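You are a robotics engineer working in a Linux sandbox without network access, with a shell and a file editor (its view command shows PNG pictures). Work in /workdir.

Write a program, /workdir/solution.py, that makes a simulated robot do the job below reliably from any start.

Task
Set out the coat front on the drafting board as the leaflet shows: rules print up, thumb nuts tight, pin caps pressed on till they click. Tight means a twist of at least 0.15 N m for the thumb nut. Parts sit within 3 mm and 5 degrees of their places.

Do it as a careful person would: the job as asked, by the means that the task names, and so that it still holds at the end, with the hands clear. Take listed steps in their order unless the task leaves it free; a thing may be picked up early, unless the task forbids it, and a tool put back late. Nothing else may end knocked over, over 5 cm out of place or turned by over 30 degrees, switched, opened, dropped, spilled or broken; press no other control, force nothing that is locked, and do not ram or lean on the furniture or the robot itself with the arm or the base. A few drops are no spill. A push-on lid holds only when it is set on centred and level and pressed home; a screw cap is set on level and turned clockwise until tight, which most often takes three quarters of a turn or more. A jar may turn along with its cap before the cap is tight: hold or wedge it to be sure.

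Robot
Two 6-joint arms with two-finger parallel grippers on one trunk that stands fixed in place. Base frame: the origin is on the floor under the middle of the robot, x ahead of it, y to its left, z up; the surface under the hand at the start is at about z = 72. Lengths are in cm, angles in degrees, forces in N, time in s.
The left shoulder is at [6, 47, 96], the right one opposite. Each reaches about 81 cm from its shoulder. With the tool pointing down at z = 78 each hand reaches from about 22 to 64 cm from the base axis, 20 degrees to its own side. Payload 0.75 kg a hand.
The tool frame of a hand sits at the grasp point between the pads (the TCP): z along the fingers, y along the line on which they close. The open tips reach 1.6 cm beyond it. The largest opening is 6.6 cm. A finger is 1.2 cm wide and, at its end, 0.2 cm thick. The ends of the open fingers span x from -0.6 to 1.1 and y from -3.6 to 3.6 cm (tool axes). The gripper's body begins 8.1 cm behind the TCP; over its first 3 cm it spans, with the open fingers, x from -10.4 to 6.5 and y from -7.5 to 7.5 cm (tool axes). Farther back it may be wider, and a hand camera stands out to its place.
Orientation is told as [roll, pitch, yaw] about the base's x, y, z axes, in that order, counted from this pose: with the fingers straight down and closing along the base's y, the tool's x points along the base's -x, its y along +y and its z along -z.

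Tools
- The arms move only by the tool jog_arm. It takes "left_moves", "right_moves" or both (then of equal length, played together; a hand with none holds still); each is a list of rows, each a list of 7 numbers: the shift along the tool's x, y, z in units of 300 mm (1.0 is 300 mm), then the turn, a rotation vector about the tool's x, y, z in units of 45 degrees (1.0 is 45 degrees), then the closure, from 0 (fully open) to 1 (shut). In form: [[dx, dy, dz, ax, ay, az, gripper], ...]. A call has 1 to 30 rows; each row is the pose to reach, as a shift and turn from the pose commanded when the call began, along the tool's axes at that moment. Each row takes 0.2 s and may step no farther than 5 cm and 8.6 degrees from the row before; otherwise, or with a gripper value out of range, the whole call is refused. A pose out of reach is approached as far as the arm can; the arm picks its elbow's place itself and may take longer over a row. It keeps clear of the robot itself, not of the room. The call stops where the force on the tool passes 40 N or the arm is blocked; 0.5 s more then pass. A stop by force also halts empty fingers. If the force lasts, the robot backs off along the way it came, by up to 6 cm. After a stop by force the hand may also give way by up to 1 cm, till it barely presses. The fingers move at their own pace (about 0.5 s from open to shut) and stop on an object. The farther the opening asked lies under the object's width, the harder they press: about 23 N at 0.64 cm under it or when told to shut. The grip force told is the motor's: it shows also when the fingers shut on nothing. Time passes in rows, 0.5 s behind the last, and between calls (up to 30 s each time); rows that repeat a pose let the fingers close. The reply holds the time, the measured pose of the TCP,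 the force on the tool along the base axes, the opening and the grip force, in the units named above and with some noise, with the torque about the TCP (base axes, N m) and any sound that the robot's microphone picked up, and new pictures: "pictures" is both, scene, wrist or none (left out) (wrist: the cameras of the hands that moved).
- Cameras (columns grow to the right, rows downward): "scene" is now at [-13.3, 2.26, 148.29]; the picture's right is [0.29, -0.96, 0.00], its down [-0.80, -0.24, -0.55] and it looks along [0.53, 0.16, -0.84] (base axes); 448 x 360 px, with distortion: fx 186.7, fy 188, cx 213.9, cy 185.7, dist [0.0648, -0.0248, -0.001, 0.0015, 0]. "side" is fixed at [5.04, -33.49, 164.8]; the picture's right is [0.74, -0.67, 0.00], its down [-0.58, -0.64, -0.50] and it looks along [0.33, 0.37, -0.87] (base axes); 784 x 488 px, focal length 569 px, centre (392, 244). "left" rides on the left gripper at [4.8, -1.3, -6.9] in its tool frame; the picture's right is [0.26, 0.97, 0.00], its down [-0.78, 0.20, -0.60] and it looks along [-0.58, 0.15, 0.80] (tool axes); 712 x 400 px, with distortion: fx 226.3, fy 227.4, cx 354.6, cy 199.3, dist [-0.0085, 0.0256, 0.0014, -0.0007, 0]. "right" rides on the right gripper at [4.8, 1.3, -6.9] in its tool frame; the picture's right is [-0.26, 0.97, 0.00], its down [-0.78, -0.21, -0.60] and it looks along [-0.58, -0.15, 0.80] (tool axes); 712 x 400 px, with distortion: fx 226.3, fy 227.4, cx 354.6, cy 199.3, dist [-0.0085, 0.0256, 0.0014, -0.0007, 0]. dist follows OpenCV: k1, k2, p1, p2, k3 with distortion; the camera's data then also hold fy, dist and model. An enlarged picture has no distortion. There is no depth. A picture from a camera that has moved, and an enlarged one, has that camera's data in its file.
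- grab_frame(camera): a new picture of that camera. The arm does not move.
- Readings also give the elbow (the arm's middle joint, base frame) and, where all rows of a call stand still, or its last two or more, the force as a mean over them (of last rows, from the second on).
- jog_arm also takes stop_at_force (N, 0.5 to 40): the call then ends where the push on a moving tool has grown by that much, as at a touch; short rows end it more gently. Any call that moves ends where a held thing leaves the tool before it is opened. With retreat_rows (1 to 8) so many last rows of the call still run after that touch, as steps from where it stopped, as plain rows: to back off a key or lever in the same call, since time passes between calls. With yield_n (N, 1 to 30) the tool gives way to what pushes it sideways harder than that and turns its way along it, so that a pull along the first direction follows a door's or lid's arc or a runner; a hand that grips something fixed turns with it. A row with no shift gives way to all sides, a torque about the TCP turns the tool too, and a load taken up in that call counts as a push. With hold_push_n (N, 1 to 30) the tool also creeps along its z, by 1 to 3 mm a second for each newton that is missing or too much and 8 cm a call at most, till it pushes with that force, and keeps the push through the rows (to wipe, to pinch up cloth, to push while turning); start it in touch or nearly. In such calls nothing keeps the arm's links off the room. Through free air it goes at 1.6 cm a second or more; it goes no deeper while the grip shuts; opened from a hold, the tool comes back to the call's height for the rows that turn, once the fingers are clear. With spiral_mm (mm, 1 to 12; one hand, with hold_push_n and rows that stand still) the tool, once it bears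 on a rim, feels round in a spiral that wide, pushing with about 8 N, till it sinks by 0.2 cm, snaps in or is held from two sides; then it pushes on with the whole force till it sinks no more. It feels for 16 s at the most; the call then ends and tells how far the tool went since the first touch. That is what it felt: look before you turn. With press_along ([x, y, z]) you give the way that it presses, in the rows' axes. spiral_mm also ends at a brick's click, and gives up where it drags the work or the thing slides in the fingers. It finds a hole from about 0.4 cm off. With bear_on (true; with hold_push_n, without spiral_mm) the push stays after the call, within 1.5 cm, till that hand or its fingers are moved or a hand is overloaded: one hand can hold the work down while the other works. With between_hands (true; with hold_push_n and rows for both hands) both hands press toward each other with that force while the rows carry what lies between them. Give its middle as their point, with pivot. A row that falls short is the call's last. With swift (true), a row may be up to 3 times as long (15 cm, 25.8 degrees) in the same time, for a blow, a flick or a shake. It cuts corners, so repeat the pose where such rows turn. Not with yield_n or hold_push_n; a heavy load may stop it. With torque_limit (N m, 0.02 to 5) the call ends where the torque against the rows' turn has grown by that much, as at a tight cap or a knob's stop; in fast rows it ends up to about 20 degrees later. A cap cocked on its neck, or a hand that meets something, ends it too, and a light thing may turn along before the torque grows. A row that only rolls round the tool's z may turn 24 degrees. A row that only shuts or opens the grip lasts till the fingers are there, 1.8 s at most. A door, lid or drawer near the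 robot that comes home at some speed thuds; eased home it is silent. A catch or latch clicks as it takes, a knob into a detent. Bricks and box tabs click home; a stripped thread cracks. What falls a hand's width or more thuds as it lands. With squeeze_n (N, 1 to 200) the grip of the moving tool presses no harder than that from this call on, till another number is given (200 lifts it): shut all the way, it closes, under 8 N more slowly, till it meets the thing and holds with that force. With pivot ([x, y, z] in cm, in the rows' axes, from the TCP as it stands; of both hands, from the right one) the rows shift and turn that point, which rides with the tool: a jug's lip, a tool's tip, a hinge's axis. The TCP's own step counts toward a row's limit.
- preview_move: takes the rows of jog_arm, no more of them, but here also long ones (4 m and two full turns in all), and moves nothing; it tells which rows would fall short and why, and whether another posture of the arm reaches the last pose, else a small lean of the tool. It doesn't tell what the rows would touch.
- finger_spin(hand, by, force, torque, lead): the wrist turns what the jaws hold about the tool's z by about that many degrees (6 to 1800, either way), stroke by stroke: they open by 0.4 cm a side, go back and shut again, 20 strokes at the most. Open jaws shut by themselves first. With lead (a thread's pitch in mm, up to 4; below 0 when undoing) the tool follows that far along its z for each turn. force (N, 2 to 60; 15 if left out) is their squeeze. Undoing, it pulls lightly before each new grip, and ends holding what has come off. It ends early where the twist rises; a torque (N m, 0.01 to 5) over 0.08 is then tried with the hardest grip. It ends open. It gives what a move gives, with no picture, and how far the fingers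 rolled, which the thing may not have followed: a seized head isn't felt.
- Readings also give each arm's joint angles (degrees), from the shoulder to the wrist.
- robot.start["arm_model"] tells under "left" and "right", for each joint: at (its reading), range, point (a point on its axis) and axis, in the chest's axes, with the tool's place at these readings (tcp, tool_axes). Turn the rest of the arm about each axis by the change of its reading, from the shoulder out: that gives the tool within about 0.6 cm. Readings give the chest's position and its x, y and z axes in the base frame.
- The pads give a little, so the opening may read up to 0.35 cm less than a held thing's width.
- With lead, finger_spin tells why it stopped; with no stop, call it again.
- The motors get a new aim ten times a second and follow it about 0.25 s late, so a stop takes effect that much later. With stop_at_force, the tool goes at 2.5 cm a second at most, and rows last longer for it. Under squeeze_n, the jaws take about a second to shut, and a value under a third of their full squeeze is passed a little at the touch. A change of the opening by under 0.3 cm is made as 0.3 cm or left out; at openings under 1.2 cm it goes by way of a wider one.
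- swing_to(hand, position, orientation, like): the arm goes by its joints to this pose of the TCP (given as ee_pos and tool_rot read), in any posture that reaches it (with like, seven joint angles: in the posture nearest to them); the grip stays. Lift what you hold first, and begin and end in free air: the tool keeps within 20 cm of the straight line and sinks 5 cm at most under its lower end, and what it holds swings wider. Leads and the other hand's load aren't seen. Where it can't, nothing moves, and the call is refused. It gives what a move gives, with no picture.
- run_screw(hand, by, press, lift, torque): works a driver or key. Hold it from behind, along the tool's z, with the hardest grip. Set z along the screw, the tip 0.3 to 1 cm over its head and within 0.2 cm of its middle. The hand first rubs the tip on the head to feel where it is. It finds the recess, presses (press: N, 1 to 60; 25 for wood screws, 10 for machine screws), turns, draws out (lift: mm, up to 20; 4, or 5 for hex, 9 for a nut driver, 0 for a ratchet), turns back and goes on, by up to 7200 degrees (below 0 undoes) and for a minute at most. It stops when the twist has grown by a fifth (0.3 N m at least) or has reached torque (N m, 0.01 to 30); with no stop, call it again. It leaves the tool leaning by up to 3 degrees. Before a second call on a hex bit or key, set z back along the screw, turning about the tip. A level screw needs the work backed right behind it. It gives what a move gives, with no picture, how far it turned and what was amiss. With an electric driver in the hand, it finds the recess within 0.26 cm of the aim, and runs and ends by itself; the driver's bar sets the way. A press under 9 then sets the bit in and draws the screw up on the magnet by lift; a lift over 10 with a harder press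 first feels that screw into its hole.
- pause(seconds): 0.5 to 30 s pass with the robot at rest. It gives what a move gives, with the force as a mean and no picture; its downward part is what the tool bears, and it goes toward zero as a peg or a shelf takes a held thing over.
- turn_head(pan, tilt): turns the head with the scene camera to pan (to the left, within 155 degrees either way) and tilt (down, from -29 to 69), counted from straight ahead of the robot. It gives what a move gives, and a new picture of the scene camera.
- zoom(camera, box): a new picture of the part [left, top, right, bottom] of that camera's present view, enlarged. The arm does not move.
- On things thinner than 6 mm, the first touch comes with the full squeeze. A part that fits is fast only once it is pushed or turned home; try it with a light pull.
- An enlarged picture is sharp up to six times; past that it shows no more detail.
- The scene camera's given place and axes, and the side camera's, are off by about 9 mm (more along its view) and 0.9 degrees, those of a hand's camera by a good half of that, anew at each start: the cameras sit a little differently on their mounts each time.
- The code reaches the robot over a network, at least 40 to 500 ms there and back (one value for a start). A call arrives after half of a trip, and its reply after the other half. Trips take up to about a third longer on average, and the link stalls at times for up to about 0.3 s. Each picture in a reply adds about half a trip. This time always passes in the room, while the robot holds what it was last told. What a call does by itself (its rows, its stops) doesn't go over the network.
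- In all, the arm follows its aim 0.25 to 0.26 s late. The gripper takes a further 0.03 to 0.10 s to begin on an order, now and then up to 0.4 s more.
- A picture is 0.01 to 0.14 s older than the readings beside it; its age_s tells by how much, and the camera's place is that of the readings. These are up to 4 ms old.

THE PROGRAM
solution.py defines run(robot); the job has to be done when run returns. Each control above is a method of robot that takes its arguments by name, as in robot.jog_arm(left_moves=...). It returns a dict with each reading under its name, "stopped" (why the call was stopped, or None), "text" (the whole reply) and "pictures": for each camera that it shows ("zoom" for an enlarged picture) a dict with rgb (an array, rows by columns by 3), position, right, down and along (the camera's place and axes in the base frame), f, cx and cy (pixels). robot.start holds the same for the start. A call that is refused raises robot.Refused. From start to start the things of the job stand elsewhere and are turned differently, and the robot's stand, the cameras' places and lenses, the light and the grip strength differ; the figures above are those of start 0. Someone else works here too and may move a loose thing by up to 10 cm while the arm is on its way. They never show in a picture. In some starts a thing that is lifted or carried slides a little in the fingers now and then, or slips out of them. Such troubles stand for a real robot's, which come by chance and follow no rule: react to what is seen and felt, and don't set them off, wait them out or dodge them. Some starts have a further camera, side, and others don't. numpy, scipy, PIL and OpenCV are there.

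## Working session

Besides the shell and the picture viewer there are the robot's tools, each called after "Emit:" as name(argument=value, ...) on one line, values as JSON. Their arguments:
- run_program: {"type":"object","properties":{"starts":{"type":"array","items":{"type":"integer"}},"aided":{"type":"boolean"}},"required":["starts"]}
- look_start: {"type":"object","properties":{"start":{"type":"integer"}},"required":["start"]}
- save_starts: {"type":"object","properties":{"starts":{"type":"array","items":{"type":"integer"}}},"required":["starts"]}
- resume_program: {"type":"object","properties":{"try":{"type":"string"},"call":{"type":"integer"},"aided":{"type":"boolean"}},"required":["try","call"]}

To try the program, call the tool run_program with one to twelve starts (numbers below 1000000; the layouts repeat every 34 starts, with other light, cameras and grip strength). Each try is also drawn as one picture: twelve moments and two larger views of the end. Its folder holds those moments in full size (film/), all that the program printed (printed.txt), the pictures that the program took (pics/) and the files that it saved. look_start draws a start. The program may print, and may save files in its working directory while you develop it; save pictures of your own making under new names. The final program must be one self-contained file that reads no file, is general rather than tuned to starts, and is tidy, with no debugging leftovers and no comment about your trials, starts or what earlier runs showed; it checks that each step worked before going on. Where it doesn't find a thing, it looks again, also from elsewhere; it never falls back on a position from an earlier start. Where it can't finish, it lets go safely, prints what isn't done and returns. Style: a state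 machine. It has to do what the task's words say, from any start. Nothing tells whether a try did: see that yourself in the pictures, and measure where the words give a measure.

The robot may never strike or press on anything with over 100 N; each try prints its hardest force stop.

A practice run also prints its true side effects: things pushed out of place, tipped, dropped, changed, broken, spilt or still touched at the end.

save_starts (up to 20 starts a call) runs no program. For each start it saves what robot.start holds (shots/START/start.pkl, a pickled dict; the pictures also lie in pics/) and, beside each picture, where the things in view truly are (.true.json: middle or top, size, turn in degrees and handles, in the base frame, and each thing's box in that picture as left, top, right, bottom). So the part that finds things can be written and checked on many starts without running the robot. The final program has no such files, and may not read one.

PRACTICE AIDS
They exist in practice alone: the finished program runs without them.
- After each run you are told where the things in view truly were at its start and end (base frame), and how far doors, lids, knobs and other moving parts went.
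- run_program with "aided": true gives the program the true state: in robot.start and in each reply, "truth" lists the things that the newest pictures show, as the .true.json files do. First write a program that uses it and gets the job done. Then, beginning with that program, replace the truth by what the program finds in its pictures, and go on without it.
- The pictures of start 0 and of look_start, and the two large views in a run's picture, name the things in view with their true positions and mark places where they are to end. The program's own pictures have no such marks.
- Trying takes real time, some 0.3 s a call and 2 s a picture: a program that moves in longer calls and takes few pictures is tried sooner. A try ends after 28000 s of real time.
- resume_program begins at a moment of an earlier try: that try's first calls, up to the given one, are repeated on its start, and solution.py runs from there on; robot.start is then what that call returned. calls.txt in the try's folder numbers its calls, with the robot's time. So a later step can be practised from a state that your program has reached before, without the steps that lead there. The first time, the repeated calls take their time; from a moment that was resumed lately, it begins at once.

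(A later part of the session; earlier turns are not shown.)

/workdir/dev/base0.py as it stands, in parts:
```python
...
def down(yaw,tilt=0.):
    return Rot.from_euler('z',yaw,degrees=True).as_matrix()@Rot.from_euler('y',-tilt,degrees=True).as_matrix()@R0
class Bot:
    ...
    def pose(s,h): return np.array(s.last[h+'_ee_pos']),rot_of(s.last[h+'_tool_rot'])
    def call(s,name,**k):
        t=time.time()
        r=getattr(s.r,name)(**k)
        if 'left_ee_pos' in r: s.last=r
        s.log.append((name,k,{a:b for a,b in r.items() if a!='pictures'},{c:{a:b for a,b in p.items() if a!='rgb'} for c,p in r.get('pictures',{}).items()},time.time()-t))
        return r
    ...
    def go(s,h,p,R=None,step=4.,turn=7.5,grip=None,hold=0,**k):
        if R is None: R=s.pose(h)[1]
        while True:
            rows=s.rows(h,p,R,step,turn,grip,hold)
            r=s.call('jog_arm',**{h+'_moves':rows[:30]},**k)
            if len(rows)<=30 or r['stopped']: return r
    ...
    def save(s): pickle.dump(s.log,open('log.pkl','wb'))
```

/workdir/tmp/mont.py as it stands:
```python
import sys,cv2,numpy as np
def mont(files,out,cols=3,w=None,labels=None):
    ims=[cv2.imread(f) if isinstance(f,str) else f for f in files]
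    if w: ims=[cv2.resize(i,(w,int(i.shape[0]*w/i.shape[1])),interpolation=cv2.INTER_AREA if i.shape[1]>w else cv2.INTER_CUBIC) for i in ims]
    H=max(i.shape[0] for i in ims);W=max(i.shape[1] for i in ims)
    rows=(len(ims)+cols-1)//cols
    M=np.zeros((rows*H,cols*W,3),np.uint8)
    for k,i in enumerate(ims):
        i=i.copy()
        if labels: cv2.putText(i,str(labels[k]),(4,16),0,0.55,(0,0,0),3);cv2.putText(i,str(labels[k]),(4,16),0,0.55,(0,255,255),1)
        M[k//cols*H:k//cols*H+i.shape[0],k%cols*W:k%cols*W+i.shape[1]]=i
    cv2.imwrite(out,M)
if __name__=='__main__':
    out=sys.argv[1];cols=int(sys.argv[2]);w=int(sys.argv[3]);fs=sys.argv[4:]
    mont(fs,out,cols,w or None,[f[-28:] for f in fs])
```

View /workdir/tmp/m1.png

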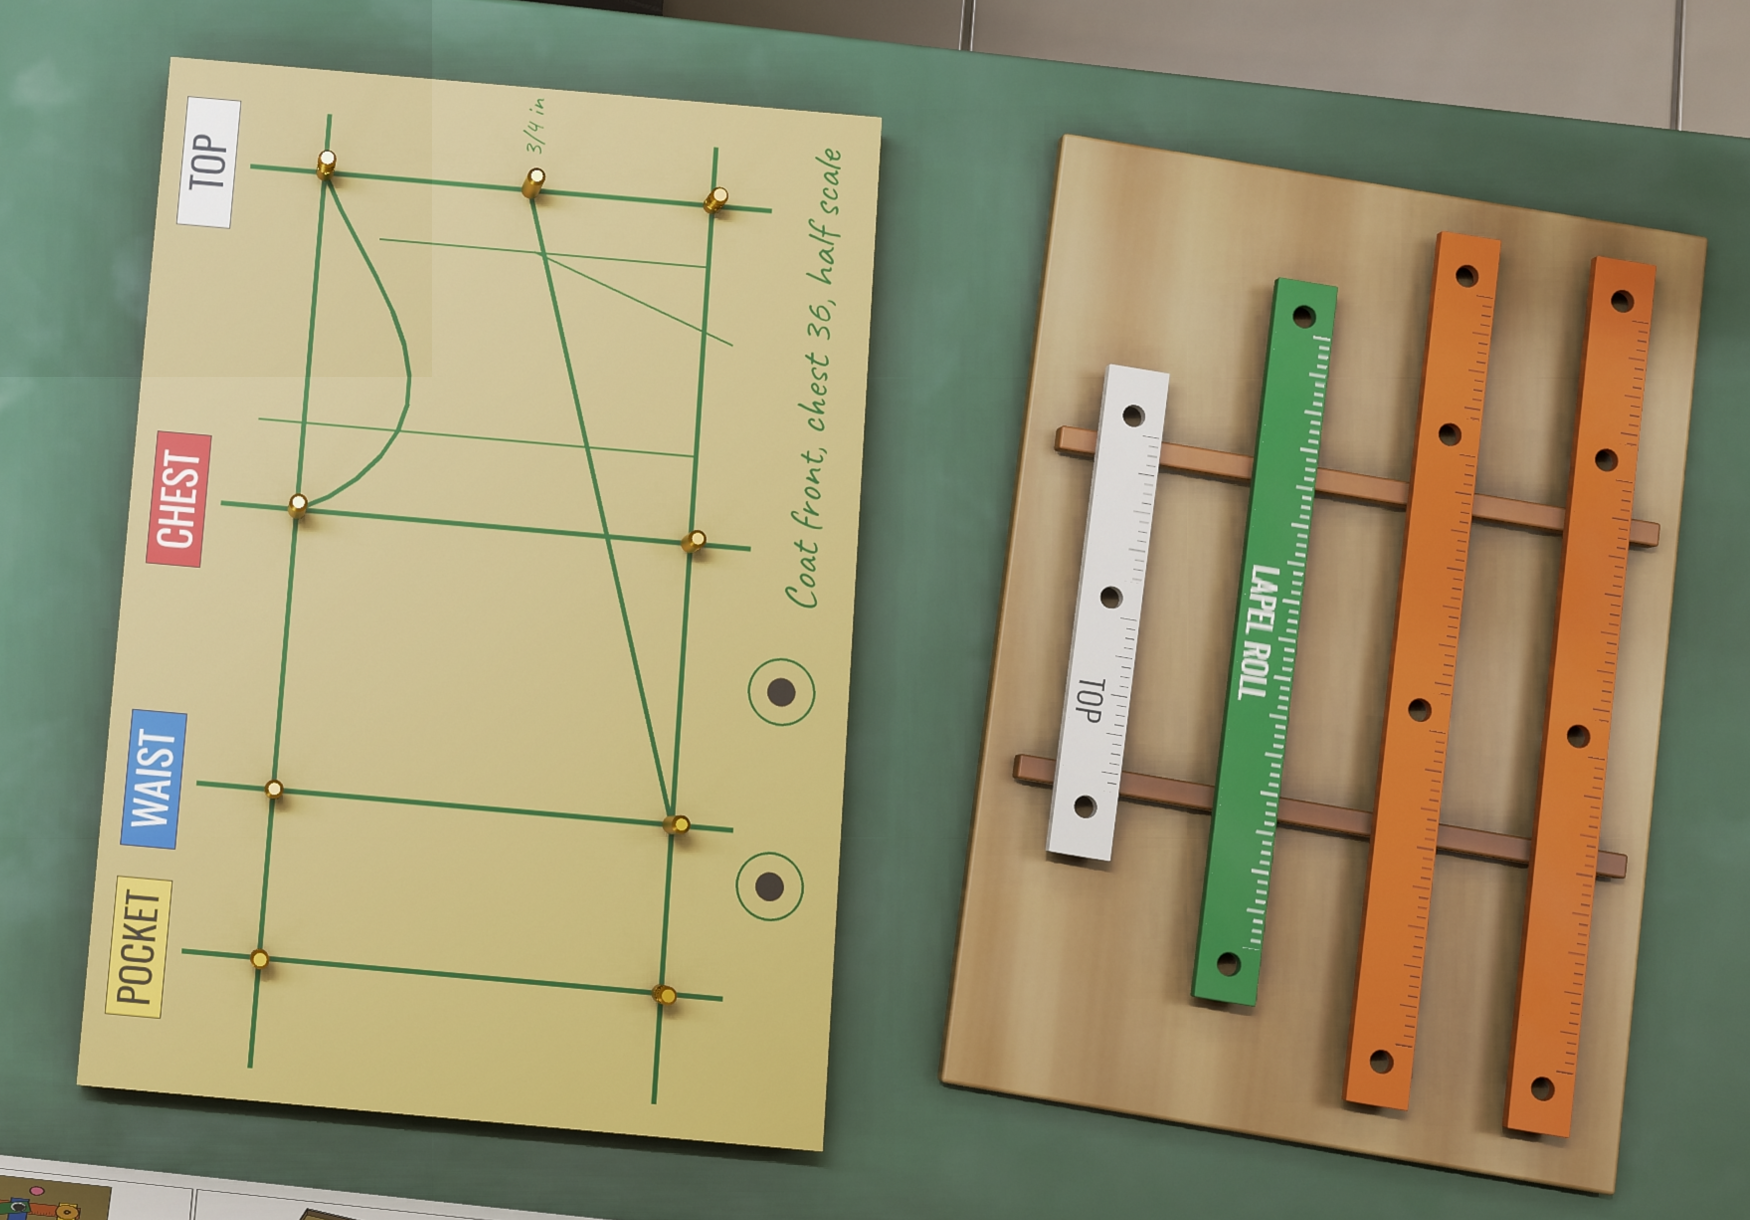

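View /workdir/tmp/m2.png

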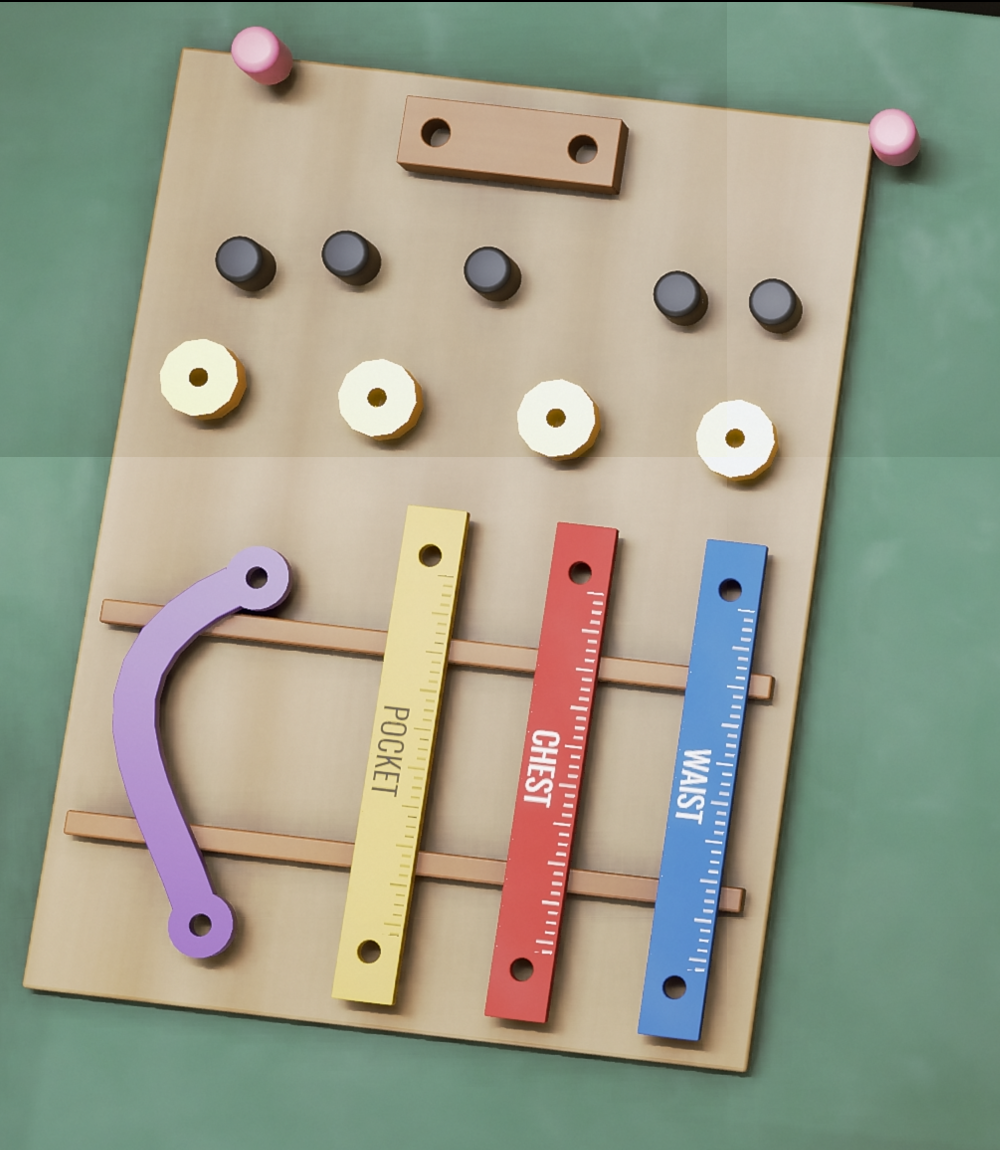

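```bash
cd /workdir; cat > tmp/rect.py <<'E'
import cv2,numpy as np
from scipy.ndimage import map_coordinates
M=cv2.imread('tmp/mosaic11.png')
off=np.array([1750,880.])
def edge_line(G,a,b,n=60,w=8):
    a=np.array(a,float);b=np.array(b,float);d=(b-a)/np.linalg.norm(b-a);nn=np.array([-d[1],d[0]])
    pts=[]
    for t in np.linspace(.05,.95,n):
        p=a+(b-a)*t; s=np.arange(-w,w+.01,.25)
        v=map_coordinates(G,[p[1]+s*nn[1],p[0]+s*nn[0]],order=1); g=np.abs(np.gradient(v))
        g=np.maximum(g-0.5*g.max(),0); pts.append(p+nn*(g@s/g.sum()))
    vx,vy,x,y=cv2.fitLine(np.float32(pts),cv2.DIST_HUBER,0.3,.01,.01).ravel()
    return np.cross([x,y,1],[x+vx,y+vy,1])
G=M[...,2].astype(float)
c=np.array([(171,57),(882,118),(822,1151),(77,1084)])+off
L=[edge_line(G,c[i],c[(i+1)%4]) for i in range(4)]
C=np.array([np.cross(L[i-1],L[i]) for i in range(4)]);C=C[:,:2]/C[:,2:]
print(C-off)
# board frame: x toward TOP, y toward the labels
B=np.array([(17,12),(17,-12),(-17,-12),(-17,12)],float)
K=np.array([[655.3*5,0,392*5],[0,655.3*5,244*5],[0,0,1]])
ok,rv,tv=cv2.solvePnP(np.c_[B,np.zeros(4)],C,K,None,flags=cv2.SOLVEPNP_IPPE)
rv,tv=cv2.solvePnPRefineLM(np.c_[B,np.zeros(4)],C,K,None,rv,tv)
print(cv2.projectPoints(np.c_[B,np.zeros(4)],rv,tv,K,None)[0].reshape(-1,2)-C)
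R=cv2.Rodrigues(rv)[0]; print('cam',-R.T@tv.ravel())
def rect(x0,x1,y0,y1,z,S=50):
    xs=np.arange(x0*S,x1*S)/S;ys=np.arange(y1*S,y0*S,-1)/S
    X,Y=np.meshgrid(xs,ys);P=np.stack([X,Y,np.full_like(X,z)],-1)@R.T+tv.ravel()
    u=P@K.T;u=(u[...,:2]/u[...,2:]).astype(np.float32)
    return cv2.remap(M,u[...,0],u[...,1],cv2.INTER_CUBIC)
def back(u,z):
    d=R.T@np.linalg.inv(K)@np.r_[u,1];o=-R.T@tv.ravel();return (o+d*(z-o[2])/d[2])[:2]
if __name__=='__main__':
    I=rect(-18,18,-13,13,0);cv2.imwrite('tmp/board_rect.png',I)
    g=I[...,2].astype(float)
    def prof(ax,fixed,around):
        s=np.arange(around-.3,around+.3,.004)
        out=[]
        for f in fixed:
            X,Y=(s,np.full_like(s,f)) if ax=='x' else (np.full_like(s,f),s)
            v=np.mean([map_coordinates(g,[(13-Y-(e if ax=='x' else 0))*50,(X+18+(e if ax=='y' else 0))*50],order=1) for e in np.linspace(-.2,.2,9)],0)
            v=np.median(np.r_[v[:20],v[-20:]])-v; w=np.maximum(v-.3*v.max(),0); out.append((round(w@s/w.sum(),3),round((v>.5*v.max()).sum()*.004,3)))
        return [(float(a),float(b)) for a,b in out]
    for n,u in dict(topS=(326,172),topM=(531,191),topF=(712,207),chS=(297,510),chF=(690,545),waS=(274,789),waF=(672,825),poS=(260,957),poF=(661,994),h1=(781,692),h2=(769,887)).items():
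        print(n,back(u+off,0).round(2))
    for u in [(250,166),(772,211),(330,114),(250,1068),(716,148),(654,1104),(380,239),(707,267),(537,252),(733,345),(259,419),(694,457)]: print(back(u+off,0).round(2),end=' ')
    print()
    for nm,cs in dict(top=[(188,96),(241,101),(230,228),(176,223)],chest=[(157,431),(212,436),(201,567),(146,562)],waist=[(132,709),(187,714),(176,849),(120,844)],pocket=[(116,876),(172,881),(161,1018),(105,1013)]).items(): print(nm,[back(u+off,0).round(2).tolist() for u in cs])
    np.save('tmp/poly.npy',0)
    for x in (13.1,1.75,-7.4,-12.75): print('x',x,prof('x',[8.3,5,2,-1.5,-5,-7.3],x))
    for y in (6.6,-6.3): print('y',y,prof('y',[-15,-10,-4,5,11,14.5],y))
E
python3 tmp/rect.py
```

```text
[[ 170.28017927   56.24880283]
 [ 881.59887184  117.12311142]
 [ 822.17061805 1151.1747274 ]
 [  76.12453006 1084.52428645]]
[[ 0.00188967 -0.00598469]
 [-0.01382758 -0.00646683]
 [-0.00380722  0.0220982 ]
 [ 0.01523183 -0.01027323]]
cam [ -9.05779065   8.51999829 107.66124691]
topS [13.49  6.45]
topM [13.45 -0.44]
topF [13.43 -6.52]
chS [2.08 6.47]
chF [ 2.05 -6.52]
waS [-7.07  6.46]
waF [-7.1  -6.53]
poS [-12.47   6.46]
poF [-12.52  -6.53]
h1 [-2.5 -9.8]
h2 [-8.81 -9.79]
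[13.48  9.  ] [13.47 -8.53] [15.49  6.48] [-16.     6.48] [15.46 -6.52] [-16.    -6.53] [11.38  4.46] [11.38 -6.48] [11.39 -0.79] [ 8.83 -7.51] [4.98 7.98] [ 4.98 -6.46] 
top [[15.69, 11.28], [15.67, 9.49], [11.31, 9.49], [11.32, 11.3]]
chest [[4.29, 11.31], [4.28, 9.48], [-0.07, 9.46], [-0.07, 11.28]]
waist [[-4.9, 11.3], [-4.9, 9.5], [-9.28, 9.47], [-9.27, 11.29]]
pocket [[-10.31, 11.33], [-10.31, 9.51], [-14.68, 9.47], [-14.68, 11.28]]
x 13.1 [(13.393, 0.02), (13.393, 0.02), (13.393, 0.02), (13.392, 0.02), (13.393, 0.02), (13.39, 0.024)]
x 1.75 [(2.036, 0.024), (2.036, 0.024), (2.037, 0.024), (2.036, 0.024), (2.036, 0.024), (2.035, 0.028)]
x -7.4 [(-7.128, 0.06), (-7.129, 0.06), (-7.129, 0.06), (-7.129, 0.06), (-7.129, 0.06), (-7.129, 0.06)]
x -12.75 [(-12.498, 0.104), (-12.498, 0.104), (-12.498, 0.104), (-12.498, 0.104), (-12.497, 0.104), (-12.498, 0.104)]
y 6.6 [(6.5, 0.156), (6.499, 0.156), (6.501, 0.156), (6.501, 0.156), (6.5, 0.156), (6.5, 0.152)]
y -6.3 [(-6.511, 0.148), (-6.51, 0.148), (-6.51, 0.152), (-6.508, 0.148), (-6.509, 0.148), (-6.509, 0.148)]
```

View /workdir/tmp/board_rect.png

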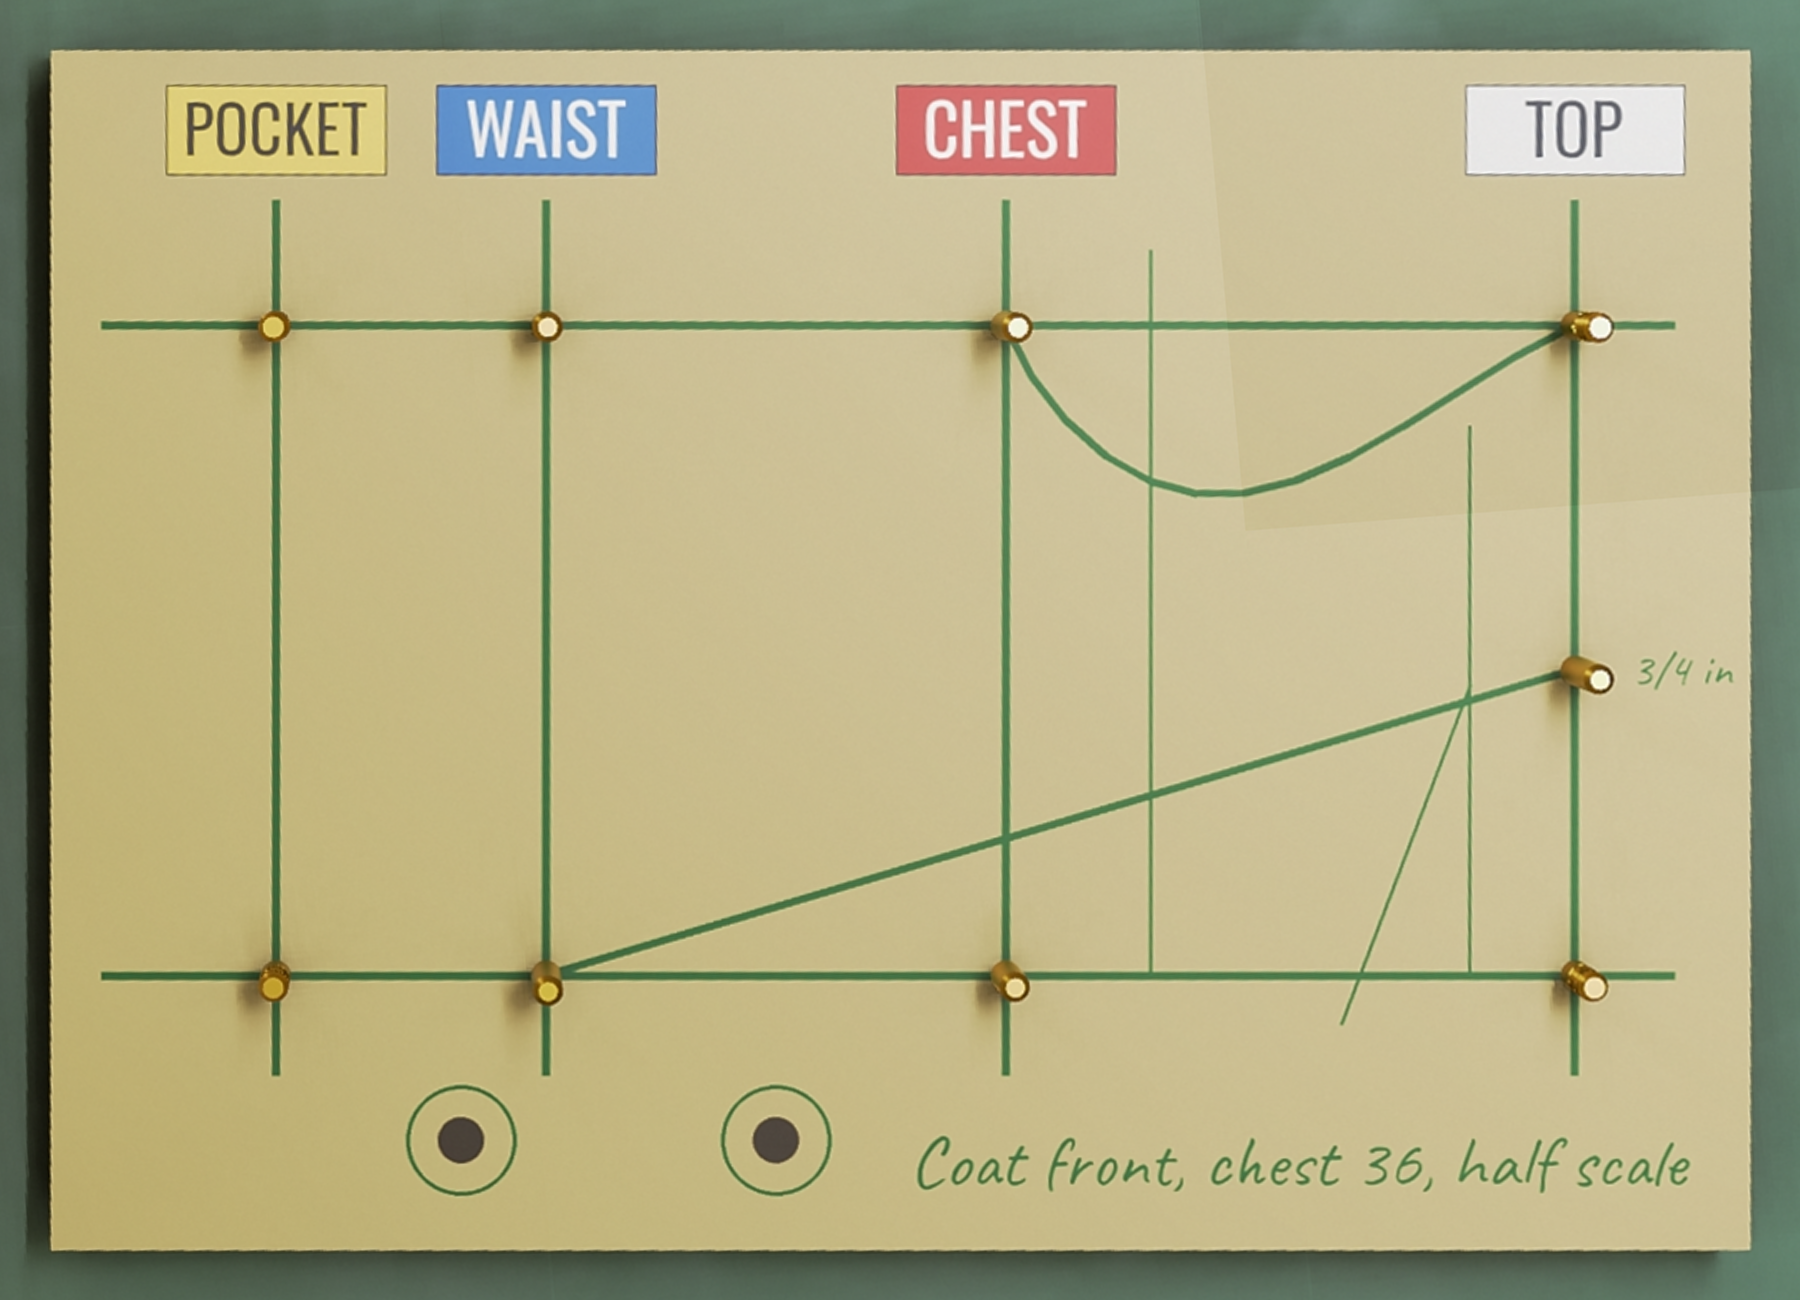

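```bash
cd /workdir; cat > tmp/r2.py <<'E'
import sys; sys.path.insert(0,'tmp')
from rect import *
I=rect(-18,18,-13,13,0);g=I[...,2].astype(float)
def prof(p,n,L=.25):
    p=np.array(p,float);n=np.array(n,float);n/=np.linalg.norm(n);t=np.array([-n[1],n[0]])
    s=np.arange(-L,L,.004)
    v=np.mean([map_coordinates(g,[(13-(p[1]+s*n[1]+e*t[1]))*50,(p[0]+s*n[0]+e*t[0]+18)*50],order=1) for e in np.linspace(-.1,.1,5)],0)
    v=np.median(np.r_[v[:10],v[-10:]])-v; w=np.maximum(v-.3*v.max(),0); return (p+n*(w@s/w.sum())).round(3).tolist(),round((v>.5*v.max()).sum()*.004,3)
for x in (13.5,2.1,-7.1,-12.5,5,11.4): print([prof((x,y),(1,0)) for y in (4.3 if x==11.4 else 7.7,1.5,-5)])
print([prof((x,-6.5+(x+7.1)*6.1/20.6),(0,1)) for x in (-4,0,4,8,10,12.5)])
print([prof((x,y),(0,1),.5) for x,y in ((2.6,5.5),(3.3,4.6),(4.1,3.9),(5.4,3.25),(6.3,3.15),(7.4,3.28),(8.5,3.65),(9.6,4.2),(10.7,4.85),(11.8,5.55),(12.6,6.05))])
o=-R.T@tv.ravel()
# pin tops
b=I[...,0].astype(float)+I[...,1]
for n,p,q in (('topS',(13.5,6.5),(1600,327)),('topM',(13.5,-.4),(1600,679)),('topF',(13.5,-6.5),(1594,987)),('chS',(2.1,6.5),(1017,327)),('chF',(2.1,-6.5),(1015,987)),('waF',(-7.1,-6.5),(548,991)),('poF',(-12.5,-6.5),(273,987))):
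    w=b[q[1]-13:q[1]+14,q[0]-13:q[0]+14]; yy,xx=np.mgrid[-13:14,-13:14]; m=(w>0.5*(w[13,13]+w.min()))&(xx**2+yy**2<160)
    c=np.array([(q[0]+xx[m].mean())/50-18,13-(q[1]+yy[m].mean())/50]); d=np.array(p)-o[:2]; k=(c-p)@d/(d@d)
    print(n,'h',round(o[2]*k/(1+k),2),'side',round(float(np.cross(np.r_[d/np.linalg.norm(d),0],np.r_[c-p,0])[2]),3),'topdia',round(2*np.sqrt(m.sum()/np.pi)/50/(1+k),2))
# rules; board top is about 73.8, rule tops 74.1
J=rect(-20,22,-42,-14,0.3)[::-1,::-1];cv2.imwrite('tmp/left_rect.png',J)
J2=rect(-18,22,16,50,0.3)[::-1,::-1];cv2.imwrite('tmp/right_rect.png',J2)
for nm,J in (('L',J),('R',J2)):
    v=J.max(2); m=(v<90).astype(np.uint8); m=cv2.morphologyEx(m,cv2.MORPH_CLOSE,np.ones((5,5)))
    cs,_=cv2.findContours(m,cv2.RETR_EXTERNAL,cv2.CHAIN_APPROX_NONE)
    for c in cs:
        c=cv2.convexHull(c);(x,y),r=cv2.minEnclosingCircle(c)
        if 14<r<26 and cv2.contourArea(c)>.6*np.pi*r*r: print(nm,round(x/50,2),round(y/50,2),round(r/25,2))
cv2.imwrite('tmp/m1.png',J2[:,:1400][300:1600])
E
python3 tmp/r2.py
```

```text
[[ 170.28017927   56.24880283]
 [ 881.59887184  117.12311142]
 [ 822.17061805 1151.1747274 ]
 [  76.12453006 1084.52428645]]
[[ 0.00188967 -0.00598469]
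 [-0.01382758 -0.00646683]
 [-0.00380722  0.0220982 ]
 [ 0.01523183 -0.01027323]]
cam [ -9.05779065   8.51999829 107.66124691]
[([13.482, 7.7], np.float64(0.156)), ([13.481, 1.5], np.float64(0.156)), ([13.482, -5.0], np.float64(0.156))]
[([2.107, 7.7], np.float64(0.16)), ([2.11, 1.5], np.float64(0.156)), ([2.11, -5.0], np.float64(0.156))]
[([-7.085, 7.7], np.float64(0.156)), ([-7.087, 1.5], np.float64(0.16)), ([-7.089, -5.0], np.float64(0.16))]
[([-12.488, 7.7], np.float64(0.156)), ([-12.488, 1.5], np.float64(0.152)), ([-12.488, -5.0], np.float64(0.156))]
[([5.006, 7.7], np.float64(0.076)), ([5.006, 1.5], np.float64(0.076)), ([5.006, -5.0], np.float64(0.076))]
[([11.385, 4.3], np.float64(0.072)), ([11.383, 1.5], np.float64(0.068)), ([11.384, -5.0], np.float64(0.068))]
[([-4.0, -5.578], np.float64(0.152)), ([0.0, -4.39], np.float64(0.152)), ([4.0, -3.201], np.float64(0.152)), ([8.0, -2.012], np.float64(0.152)), ([10.0, -1.418], np.float64(0.152)), ([12.5, -0.673], np.float64(0.152))]
[([2.6, 5.548], np.float64(0.424)), ([3.3, 4.619], np.float64(0.268)), ([4.1, 3.906], np.float64(0.204)), ([5.4, 3.274], np.float64(0.152)), ([6.3, 3.141], np.float64(0.132)), ([7.4, 3.273], np.float64(0.152)), ([8.5, 3.656], np.float64(0.176)), ([9.6, 4.22], np.float64(0.164)), ([10.7, 4.88], np.float64(0.18)), ([11.8, 5.568], np.float64(0.176)), ([12.6, 6.3], np.float64(0.216))]
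topS h 2.32 side 0.001 topdia 0.43
topM h 2.27 side 0.006 topdia 0.4
topF h 1.8 side 0.005 topdia 0.43
chS h 2.33 side 0.004 topdia 0.4
chF h 1.79 side 0.011 topdia 0.39
waF h 2.23 side 0.006 topdia 0.4
poF h 1.76 side 0.009 topdia 0.43
L 27.31 22.18 0.7
L 20.45 21.65 0.69
L 14.4 21.18 0.69
L 31.93 17.34 0.78
L 10.57 15.68 0.77
L 34.59 12.34 0.73
L 23.24 11.46 0.72
L 14.1 10.75 0.72
L 8.73 10.34 0.72
L 34.99 7.16 0.72
L 23.64 6.29 0.72
L 14.49 5.59 0.72
L 9.13 5.17 0.73
R 34.0 26.56 0.7
R 22.64 26.24 0.69
R 7.21 22.26 0.95
R 34.34 21.0 0.69
R 21.4 20.65 0.7
R 7.34 17.27 0.95
R 34.5 16.02 0.71
R 21.54 15.66 0.71
R 34.64 11.04 0.73
R 21.68 10.68 0.72
```

```bash
cd /workdir; python3 - <<'E'
import cv2,sys
sys.path.insert(0,'tmp')
from mont import mont
mont([cv2.imread(f'shots/{s}/pics/000_right.png')[0:215,230:630] for s in range(30)],'tmp/m1.png',5,labels=list(range(30)))
E
```

```text
(no output)
```

View /workdir/tmp/m1.png

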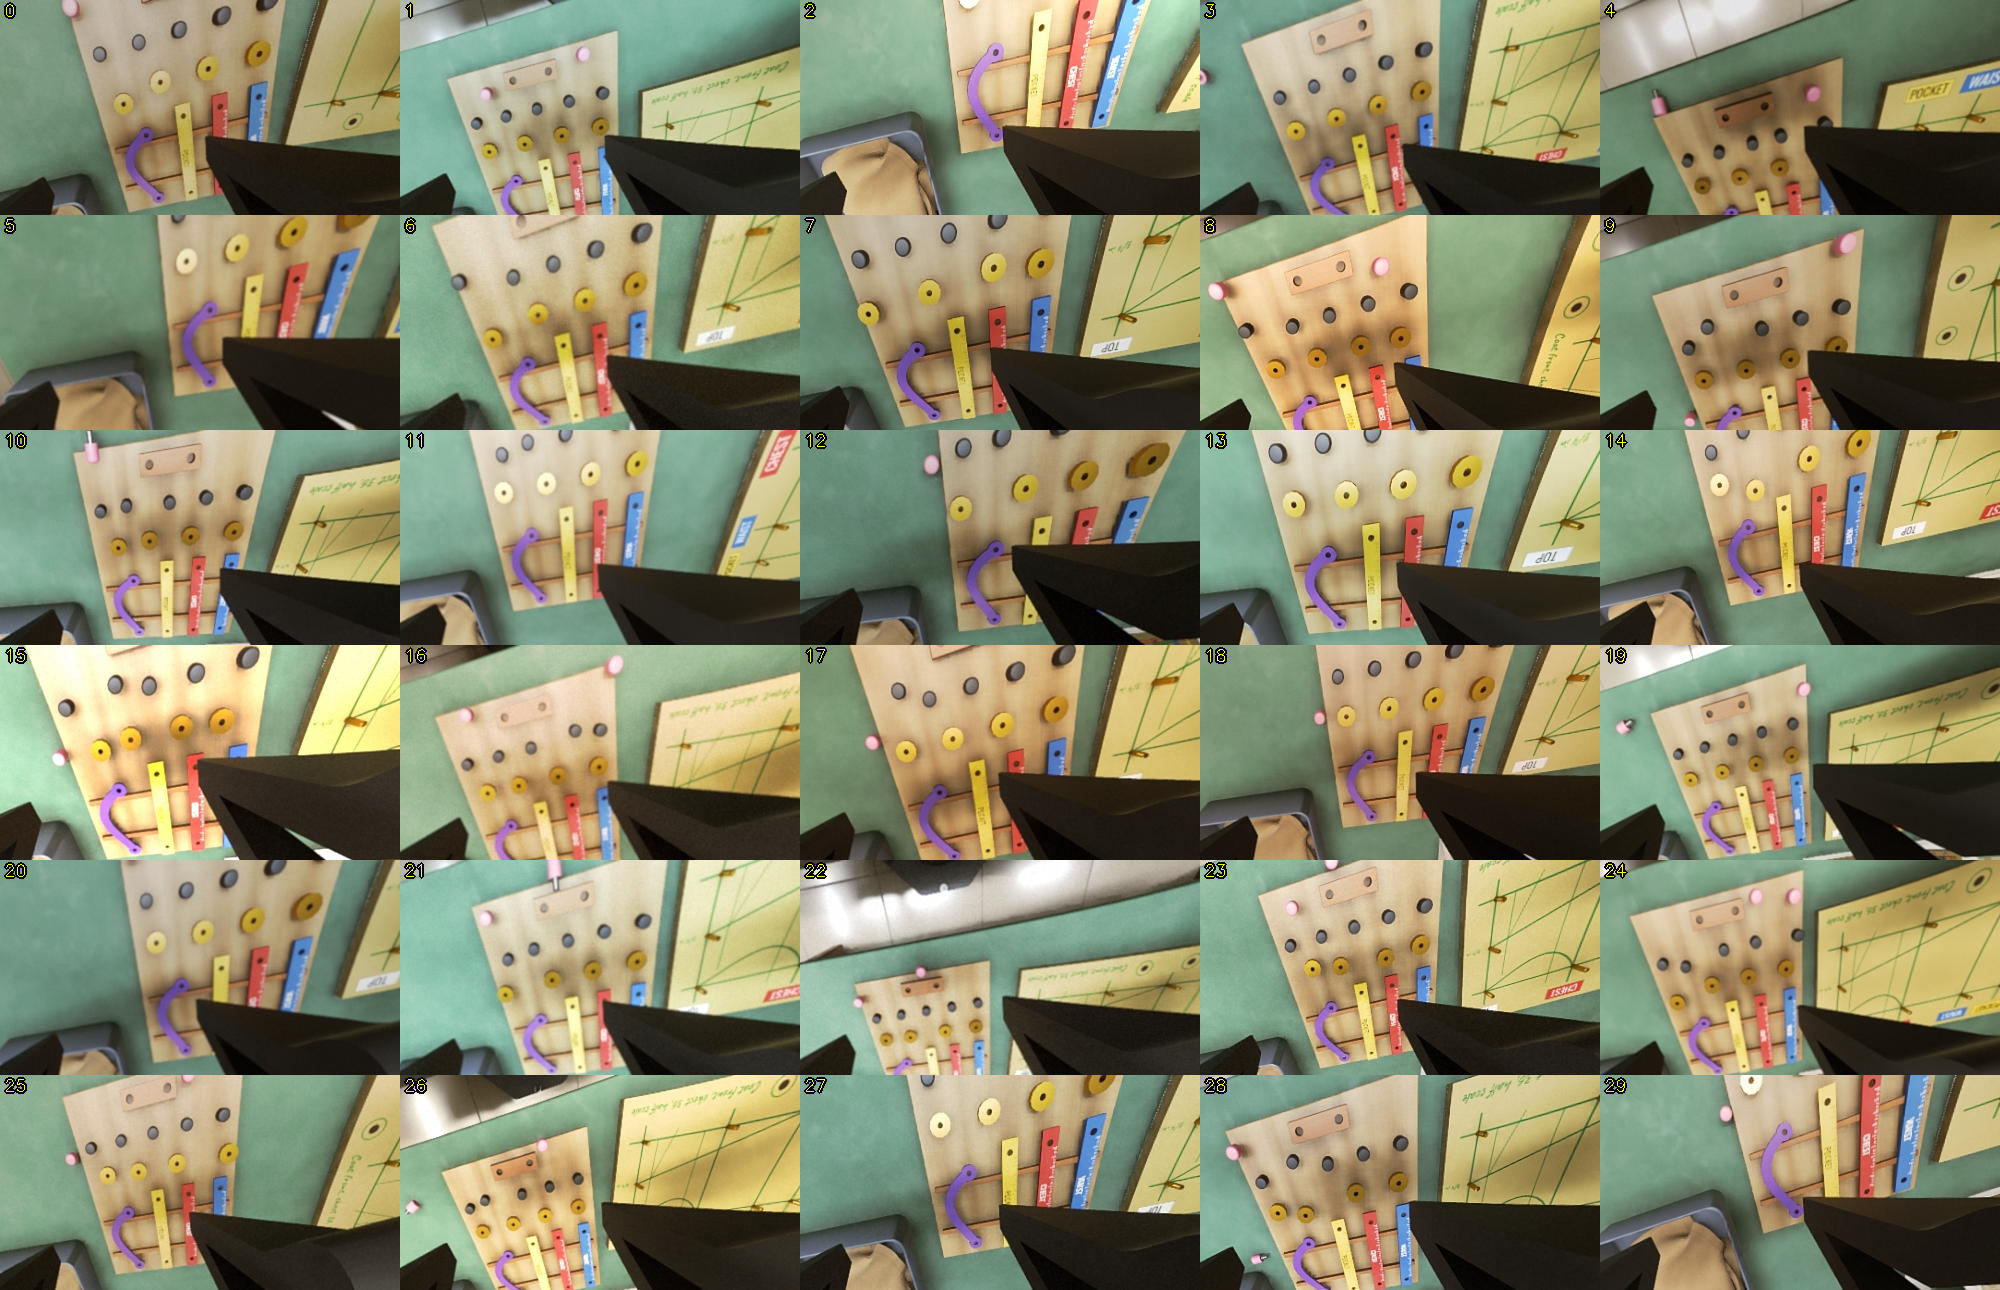

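```bash
cd /workdir; cat dev/base0.py > solution.py; cat >> solution.py <<'E'
def run(robot):
    b=Bot(robot)
    L='left';Rr='right'
    bd=[t for t in robot.start['truth'] if t['name']=='drafting board'][0]
    c=np.array(bd['centre'][:2])
    rng=np.random.default_rng(1)
    b.go(Rr,(30,-40,100),down(0))
    yaws=np.r_[np.linspace(-170,110,26)]
    for yaw in yaws:
        while True:
            p=np.r_[c+rng.uniform(-1,1,2)*[12,14],rng.uniform(79,94)]
            tilt=rng.choice([0,0,0,15,-15,25])
            if tilt: p[2]=max(p[2],84)
            w=p-20*down(yaw,tilt)[:,2]
            d=np.array([np.cos(np.radians(yaw)),np.sin(np.radians(yaw))])
            if np.linalg.norm(w-[6,47,96])<59 and p[0]<50 and p[0]>33 and (p[:2]-c)@d<3: break
        b.go(L,b.pose(L)[0]*[1,1,0]+[0,0,max(p[2],85)])
        b.go(L,p,down(yaw,tilt),hold=2,pictures='wrist')
    p=np.r_[c+[-3,6],79]
    b.go(L,p+[0,0,6],down(0)); b.go(L,p,down(0)); b.go(L,p,down(0),hold=2,pictures='wrist')
    for ax in range(3):
        for sg in [1]*5+[-1]*10+[1]*5:
            row=[0.]*7; row[ax]=sg*0.15/30
            b.call('jog_arm',left_moves=[row,row],pictures='wrist')
    b.save()
E
```

```text
(no output)
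```

Emit:
run_program(starts=[0,7], aided=true)

```text
start 0: the program ran to its end; ended at 142 s after 116 calls; force stops 0; side effects: none; picture: runs/007_start0/film.png
truly, at the start (base frame, cm): drafting board middle [42.4, 11.6, 74.2], turned 85.0 degrees; long drafting rule middle [44.5, 51.7, 73.8], turned -2.0 degrees; long drafting rule middle [44.2, 46.5, 73.8], turned -2.0 degrees; top line rule middle [43.8, 36.1, 73.8], turned -2.0 degrees; chest line rule middle [51.0, -16.0, 73.8], turned 0.0 degrees; waist line rule middle [51.0, -11.0, 73.8], turned 0.0 degrees; pocket line rule middle [51.0, -21.0, 73.8], turned 0.0 degrees; lapel rule middle [44.0, 41.3, 73.8], turned -2.0 degrees; armhole template middle [51.6, -28.1, 73.8], turned 0.0 degrees; button peg middle [30.1, -31.7, 74.3], turned 168.0 degrees; button peg middle [27.5, -17.6, 73.5], turned 36.0 degrees; thumb nut middle [39.5, -11.5, 73.5], turned 90.0 degrees; thumb nut middle [39.5, -17.5, 73.5], turned 90.0 degrees; thumb nut middle [39.5, -23.5, 73.5], turned 90.0 degrees; thumb nut middle [40.9, -28.7, 73.5], turned -175.0 degrees; pin cap middle [34.8, -10.9, 73.6], turned 90.0 degrees
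truly, at the end (base frame, cm): drafting board middle [42.4, 11.6, 74.2], turned 85.0 degrees; long drafting rule middle [44.5, 51.7, 73.8], turned -2.0 degrees; long drafting rule middle [44.2, 46.5, 73.8], turned -2.0 degrees; top line rule middle [43.8, 36.1, 73.8], turned -2.0 degrees; chest line rule middle [51.0, -16.0, 73.8], turned 0.0 degrees; waist line rule middle [51.0, -11.0, 73.8], turned 0.0 degrees; pocket line rule middle [51.0, -21.0, 73.8], turned 0.0 degrees; lapel rule middle [44.0, 41.3, 73.8], turned -2.0 degrees; armhole template middle [51.6, -28.1, 73.8], turned 0.0 degrees; button peg middle [30.1, -31.7, 74.3], turned 168.0 degrees; button peg middle [27.5, -17.6, 73.5], turned 36.0 degrees; thumb nut middle [39.5, -11.5, 73.5], turned 90.0 degrees; thumb nut middle [39.5, -17.5, 73.5], turned 90.0 degrees; thumb nut middle [39.5, -23.5, 73.5], turned 90.0 degrees; thumb nut middle [40.9, -28.7, 73.5], turned -175.0 degrees; pin cap middle [34.8, -10.9, 73.6], turned 90.0 degrees

start 7: the program ran to its end; ended at 166 s after 116 calls; force stops 0; side effects: none; picture: runs/007_start7/film.png
truly, at the start (base frame, cm): drafting board middle [40.6, 21.6, 74.2], turned -90.0 degrees; long drafting rule middle [42.6, 59.8, 73.8], turned 2.0 degrees; long drafting rule middle [42.7, 54.7, 73.8], turned 2.0 degrees; top line rule middle [43.0, 44.3, 73.8], turned 2.0 degrees; chest line rule middle [51.0, -6.0, 73.8], turned 0.0 degrees; waist line rule middle [51.0, -1.0, 73.8], turned 0.0 degrees; pocket line rule middle [51.0, -11.0, 73.8], turned 0.0 degrees; lapel rule middle [42.9, 49.5, 73.8], turned 2.0 degrees; armhole template middle [51.6, -18.1, 73.8], turned 0.0 degrees; button peg middle [28.4, -23.4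, 73.5], turned -121.0 degrees; button peg middle [27.3, -19.6, 73.5], turned 5.0 degrees; thumb nut middle [39.5, -1.5, 73.5], turned 90.0 degrees; thumb nut middle [38.7, -6.3, 73.5], turned -152.0 degrees; thumb nut middle [39.5, -13.5, 73.5], turned 90.0 degrees; thumb nut middle [40.1, -21.2, 73.5], turned -126.0 degrees; pin cap middle [34.8, -0.9, 73.6], turned 90.0 degrees
truly, at the end (base frame, cm): drafting board middle [40.6, 21.6, 74.2], turned -90.0 degrees; long drafting rule middle [42.6, 59.8, 73.8], turned 2.0 degrees; long drafting rule middle [42.7, 54.7, 73.8], turned 2.0 degrees; top line rule middle [43.0, 44.3, 73.8], turned 2.0 degrees; chest line rule middle [51.0, -6.0, 73.8], turned 0.0 degrees; waist line rule middle [51.0, -1.0, 73.8], turned 0.0 degrees; pocket line rule middle [51.0, -11.0, 73.8], turned 0.0 degrees; lapel rule middle [42.9, 49.5, 73.8], turned 2.0 degrees; armhole template middle [51.6, -18.1, 73.8], turned 0.0 degrees; button peg middle [28.4, -23.4, 73.5], turned -121.0 degrees; button peg middle [27.3, -19.6, 73.5], turned 5.0 degrees; thumb nut middle [39.5, -1.5, 73.5], turned 90.0 degrees; thumb nut middle [38.7, -6.3, 73.5], turned -152.0 degrees; thumb nut middle [39.5, -13.5, 73.5], turned 90.0 degrees; thumb nut middle [40.1, -21.2, 73.5], turned -126.0 degrees; pin cap middle [34.8, -0.9, 73.6], turned 90.0 degrees
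```

```bash
cd /workdir; ls -la --time-style=full-iso runs runs/00[78]*/ | head -40
```

```text
runs:
total 32
drwxr-xr-x 8 agent agent 4096 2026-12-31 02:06:03.712623738 +0000 .
drwxr-xr-x 8 agent agent 4096 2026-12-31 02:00:46.612612148 +0000 ..
drwxr-xr-x 3 agent agent 4096 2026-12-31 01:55:53.824601447 +0000 002_start1
drwxr-xr-x 4 agent agent 4096 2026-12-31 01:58:50.000607886 +0000 004_start0
drwxr-xr-x 4 agent agent 4096 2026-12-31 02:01:34.364613894 +0000 005_start0
drwxr-xr-x 4 agent agent 4096 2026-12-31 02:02:28.964615889 +0000 006_start11
drwxr-xr-x 4 agent agent 4096 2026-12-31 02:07:55.700627831 +0000 007_start0
drwxr-xr-x 4 agent agent 4096 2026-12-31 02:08:09.524628336 +0000 007_start7

runs/007_start0/:
total 1700
drwxr-xr-x 4 agent agent    4096 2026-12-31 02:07:55.700627831 +0000 .
drwxr-xr-x 8 agent agent    4096 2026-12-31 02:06:03.712623738 +0000 ..
-rw-r--r-- 1 agent agent    2134 1970-01-01 00:00:00.000000000 +0000 calls.txt
drwxr-xr-x 2 agent agent    4096 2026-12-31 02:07:55.688627831 +0000 film
-rw-r--r-- 1 agent agent 1159058 1970-01-01 00:00:00.000000000 +0000 film.png
-rw-r--r-- 1 agent agent  555982 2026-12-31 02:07:50.552627643 +0000 log.pkl
drwxr-xr-x 2 agent agent    4096 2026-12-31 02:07:50.535228882 +0000 pics
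-rw-r--r-- 1 agent agent       0 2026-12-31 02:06:03.890067388 +0000 printed.txt
-rw-r--r-- 1 agent agent    3043 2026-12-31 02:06:03.622402274 +0000 solution.py

runs/007_start7/:
total 1696
drwxr-xr-x 4 agent agent    4096 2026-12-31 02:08:09.524628336 +0000 .
drwxr-xr-x 8 agent agent    4096 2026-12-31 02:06:03.712623738 +0000 ..
-rw-r--r-- 1 agent agent    2147 1970-01-01 00:00:00.000000000 +0000 calls.txt
drwxr-xr-x 2 agent agent    4096 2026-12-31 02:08:09.508628336 +0000 film
-rw-r--r-- 1 agent agent 1151219 1970-01-01 00:00:00.000000000 +0000 film.png
-rw-r--r-- 1 agent agent  556567 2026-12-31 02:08:03.948628133 +0000 log.pkl
drwxr-xr-x 2 agent agent    4096 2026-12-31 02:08:03.923789814 +0000 pics
-rw-r--r-- 1 agent agent       0 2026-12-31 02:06:03.985897113 +0000 printed.txt
-rw-r--r-- 1 agent agent    3043 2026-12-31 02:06:03.717105449 +0000 solution.py
```

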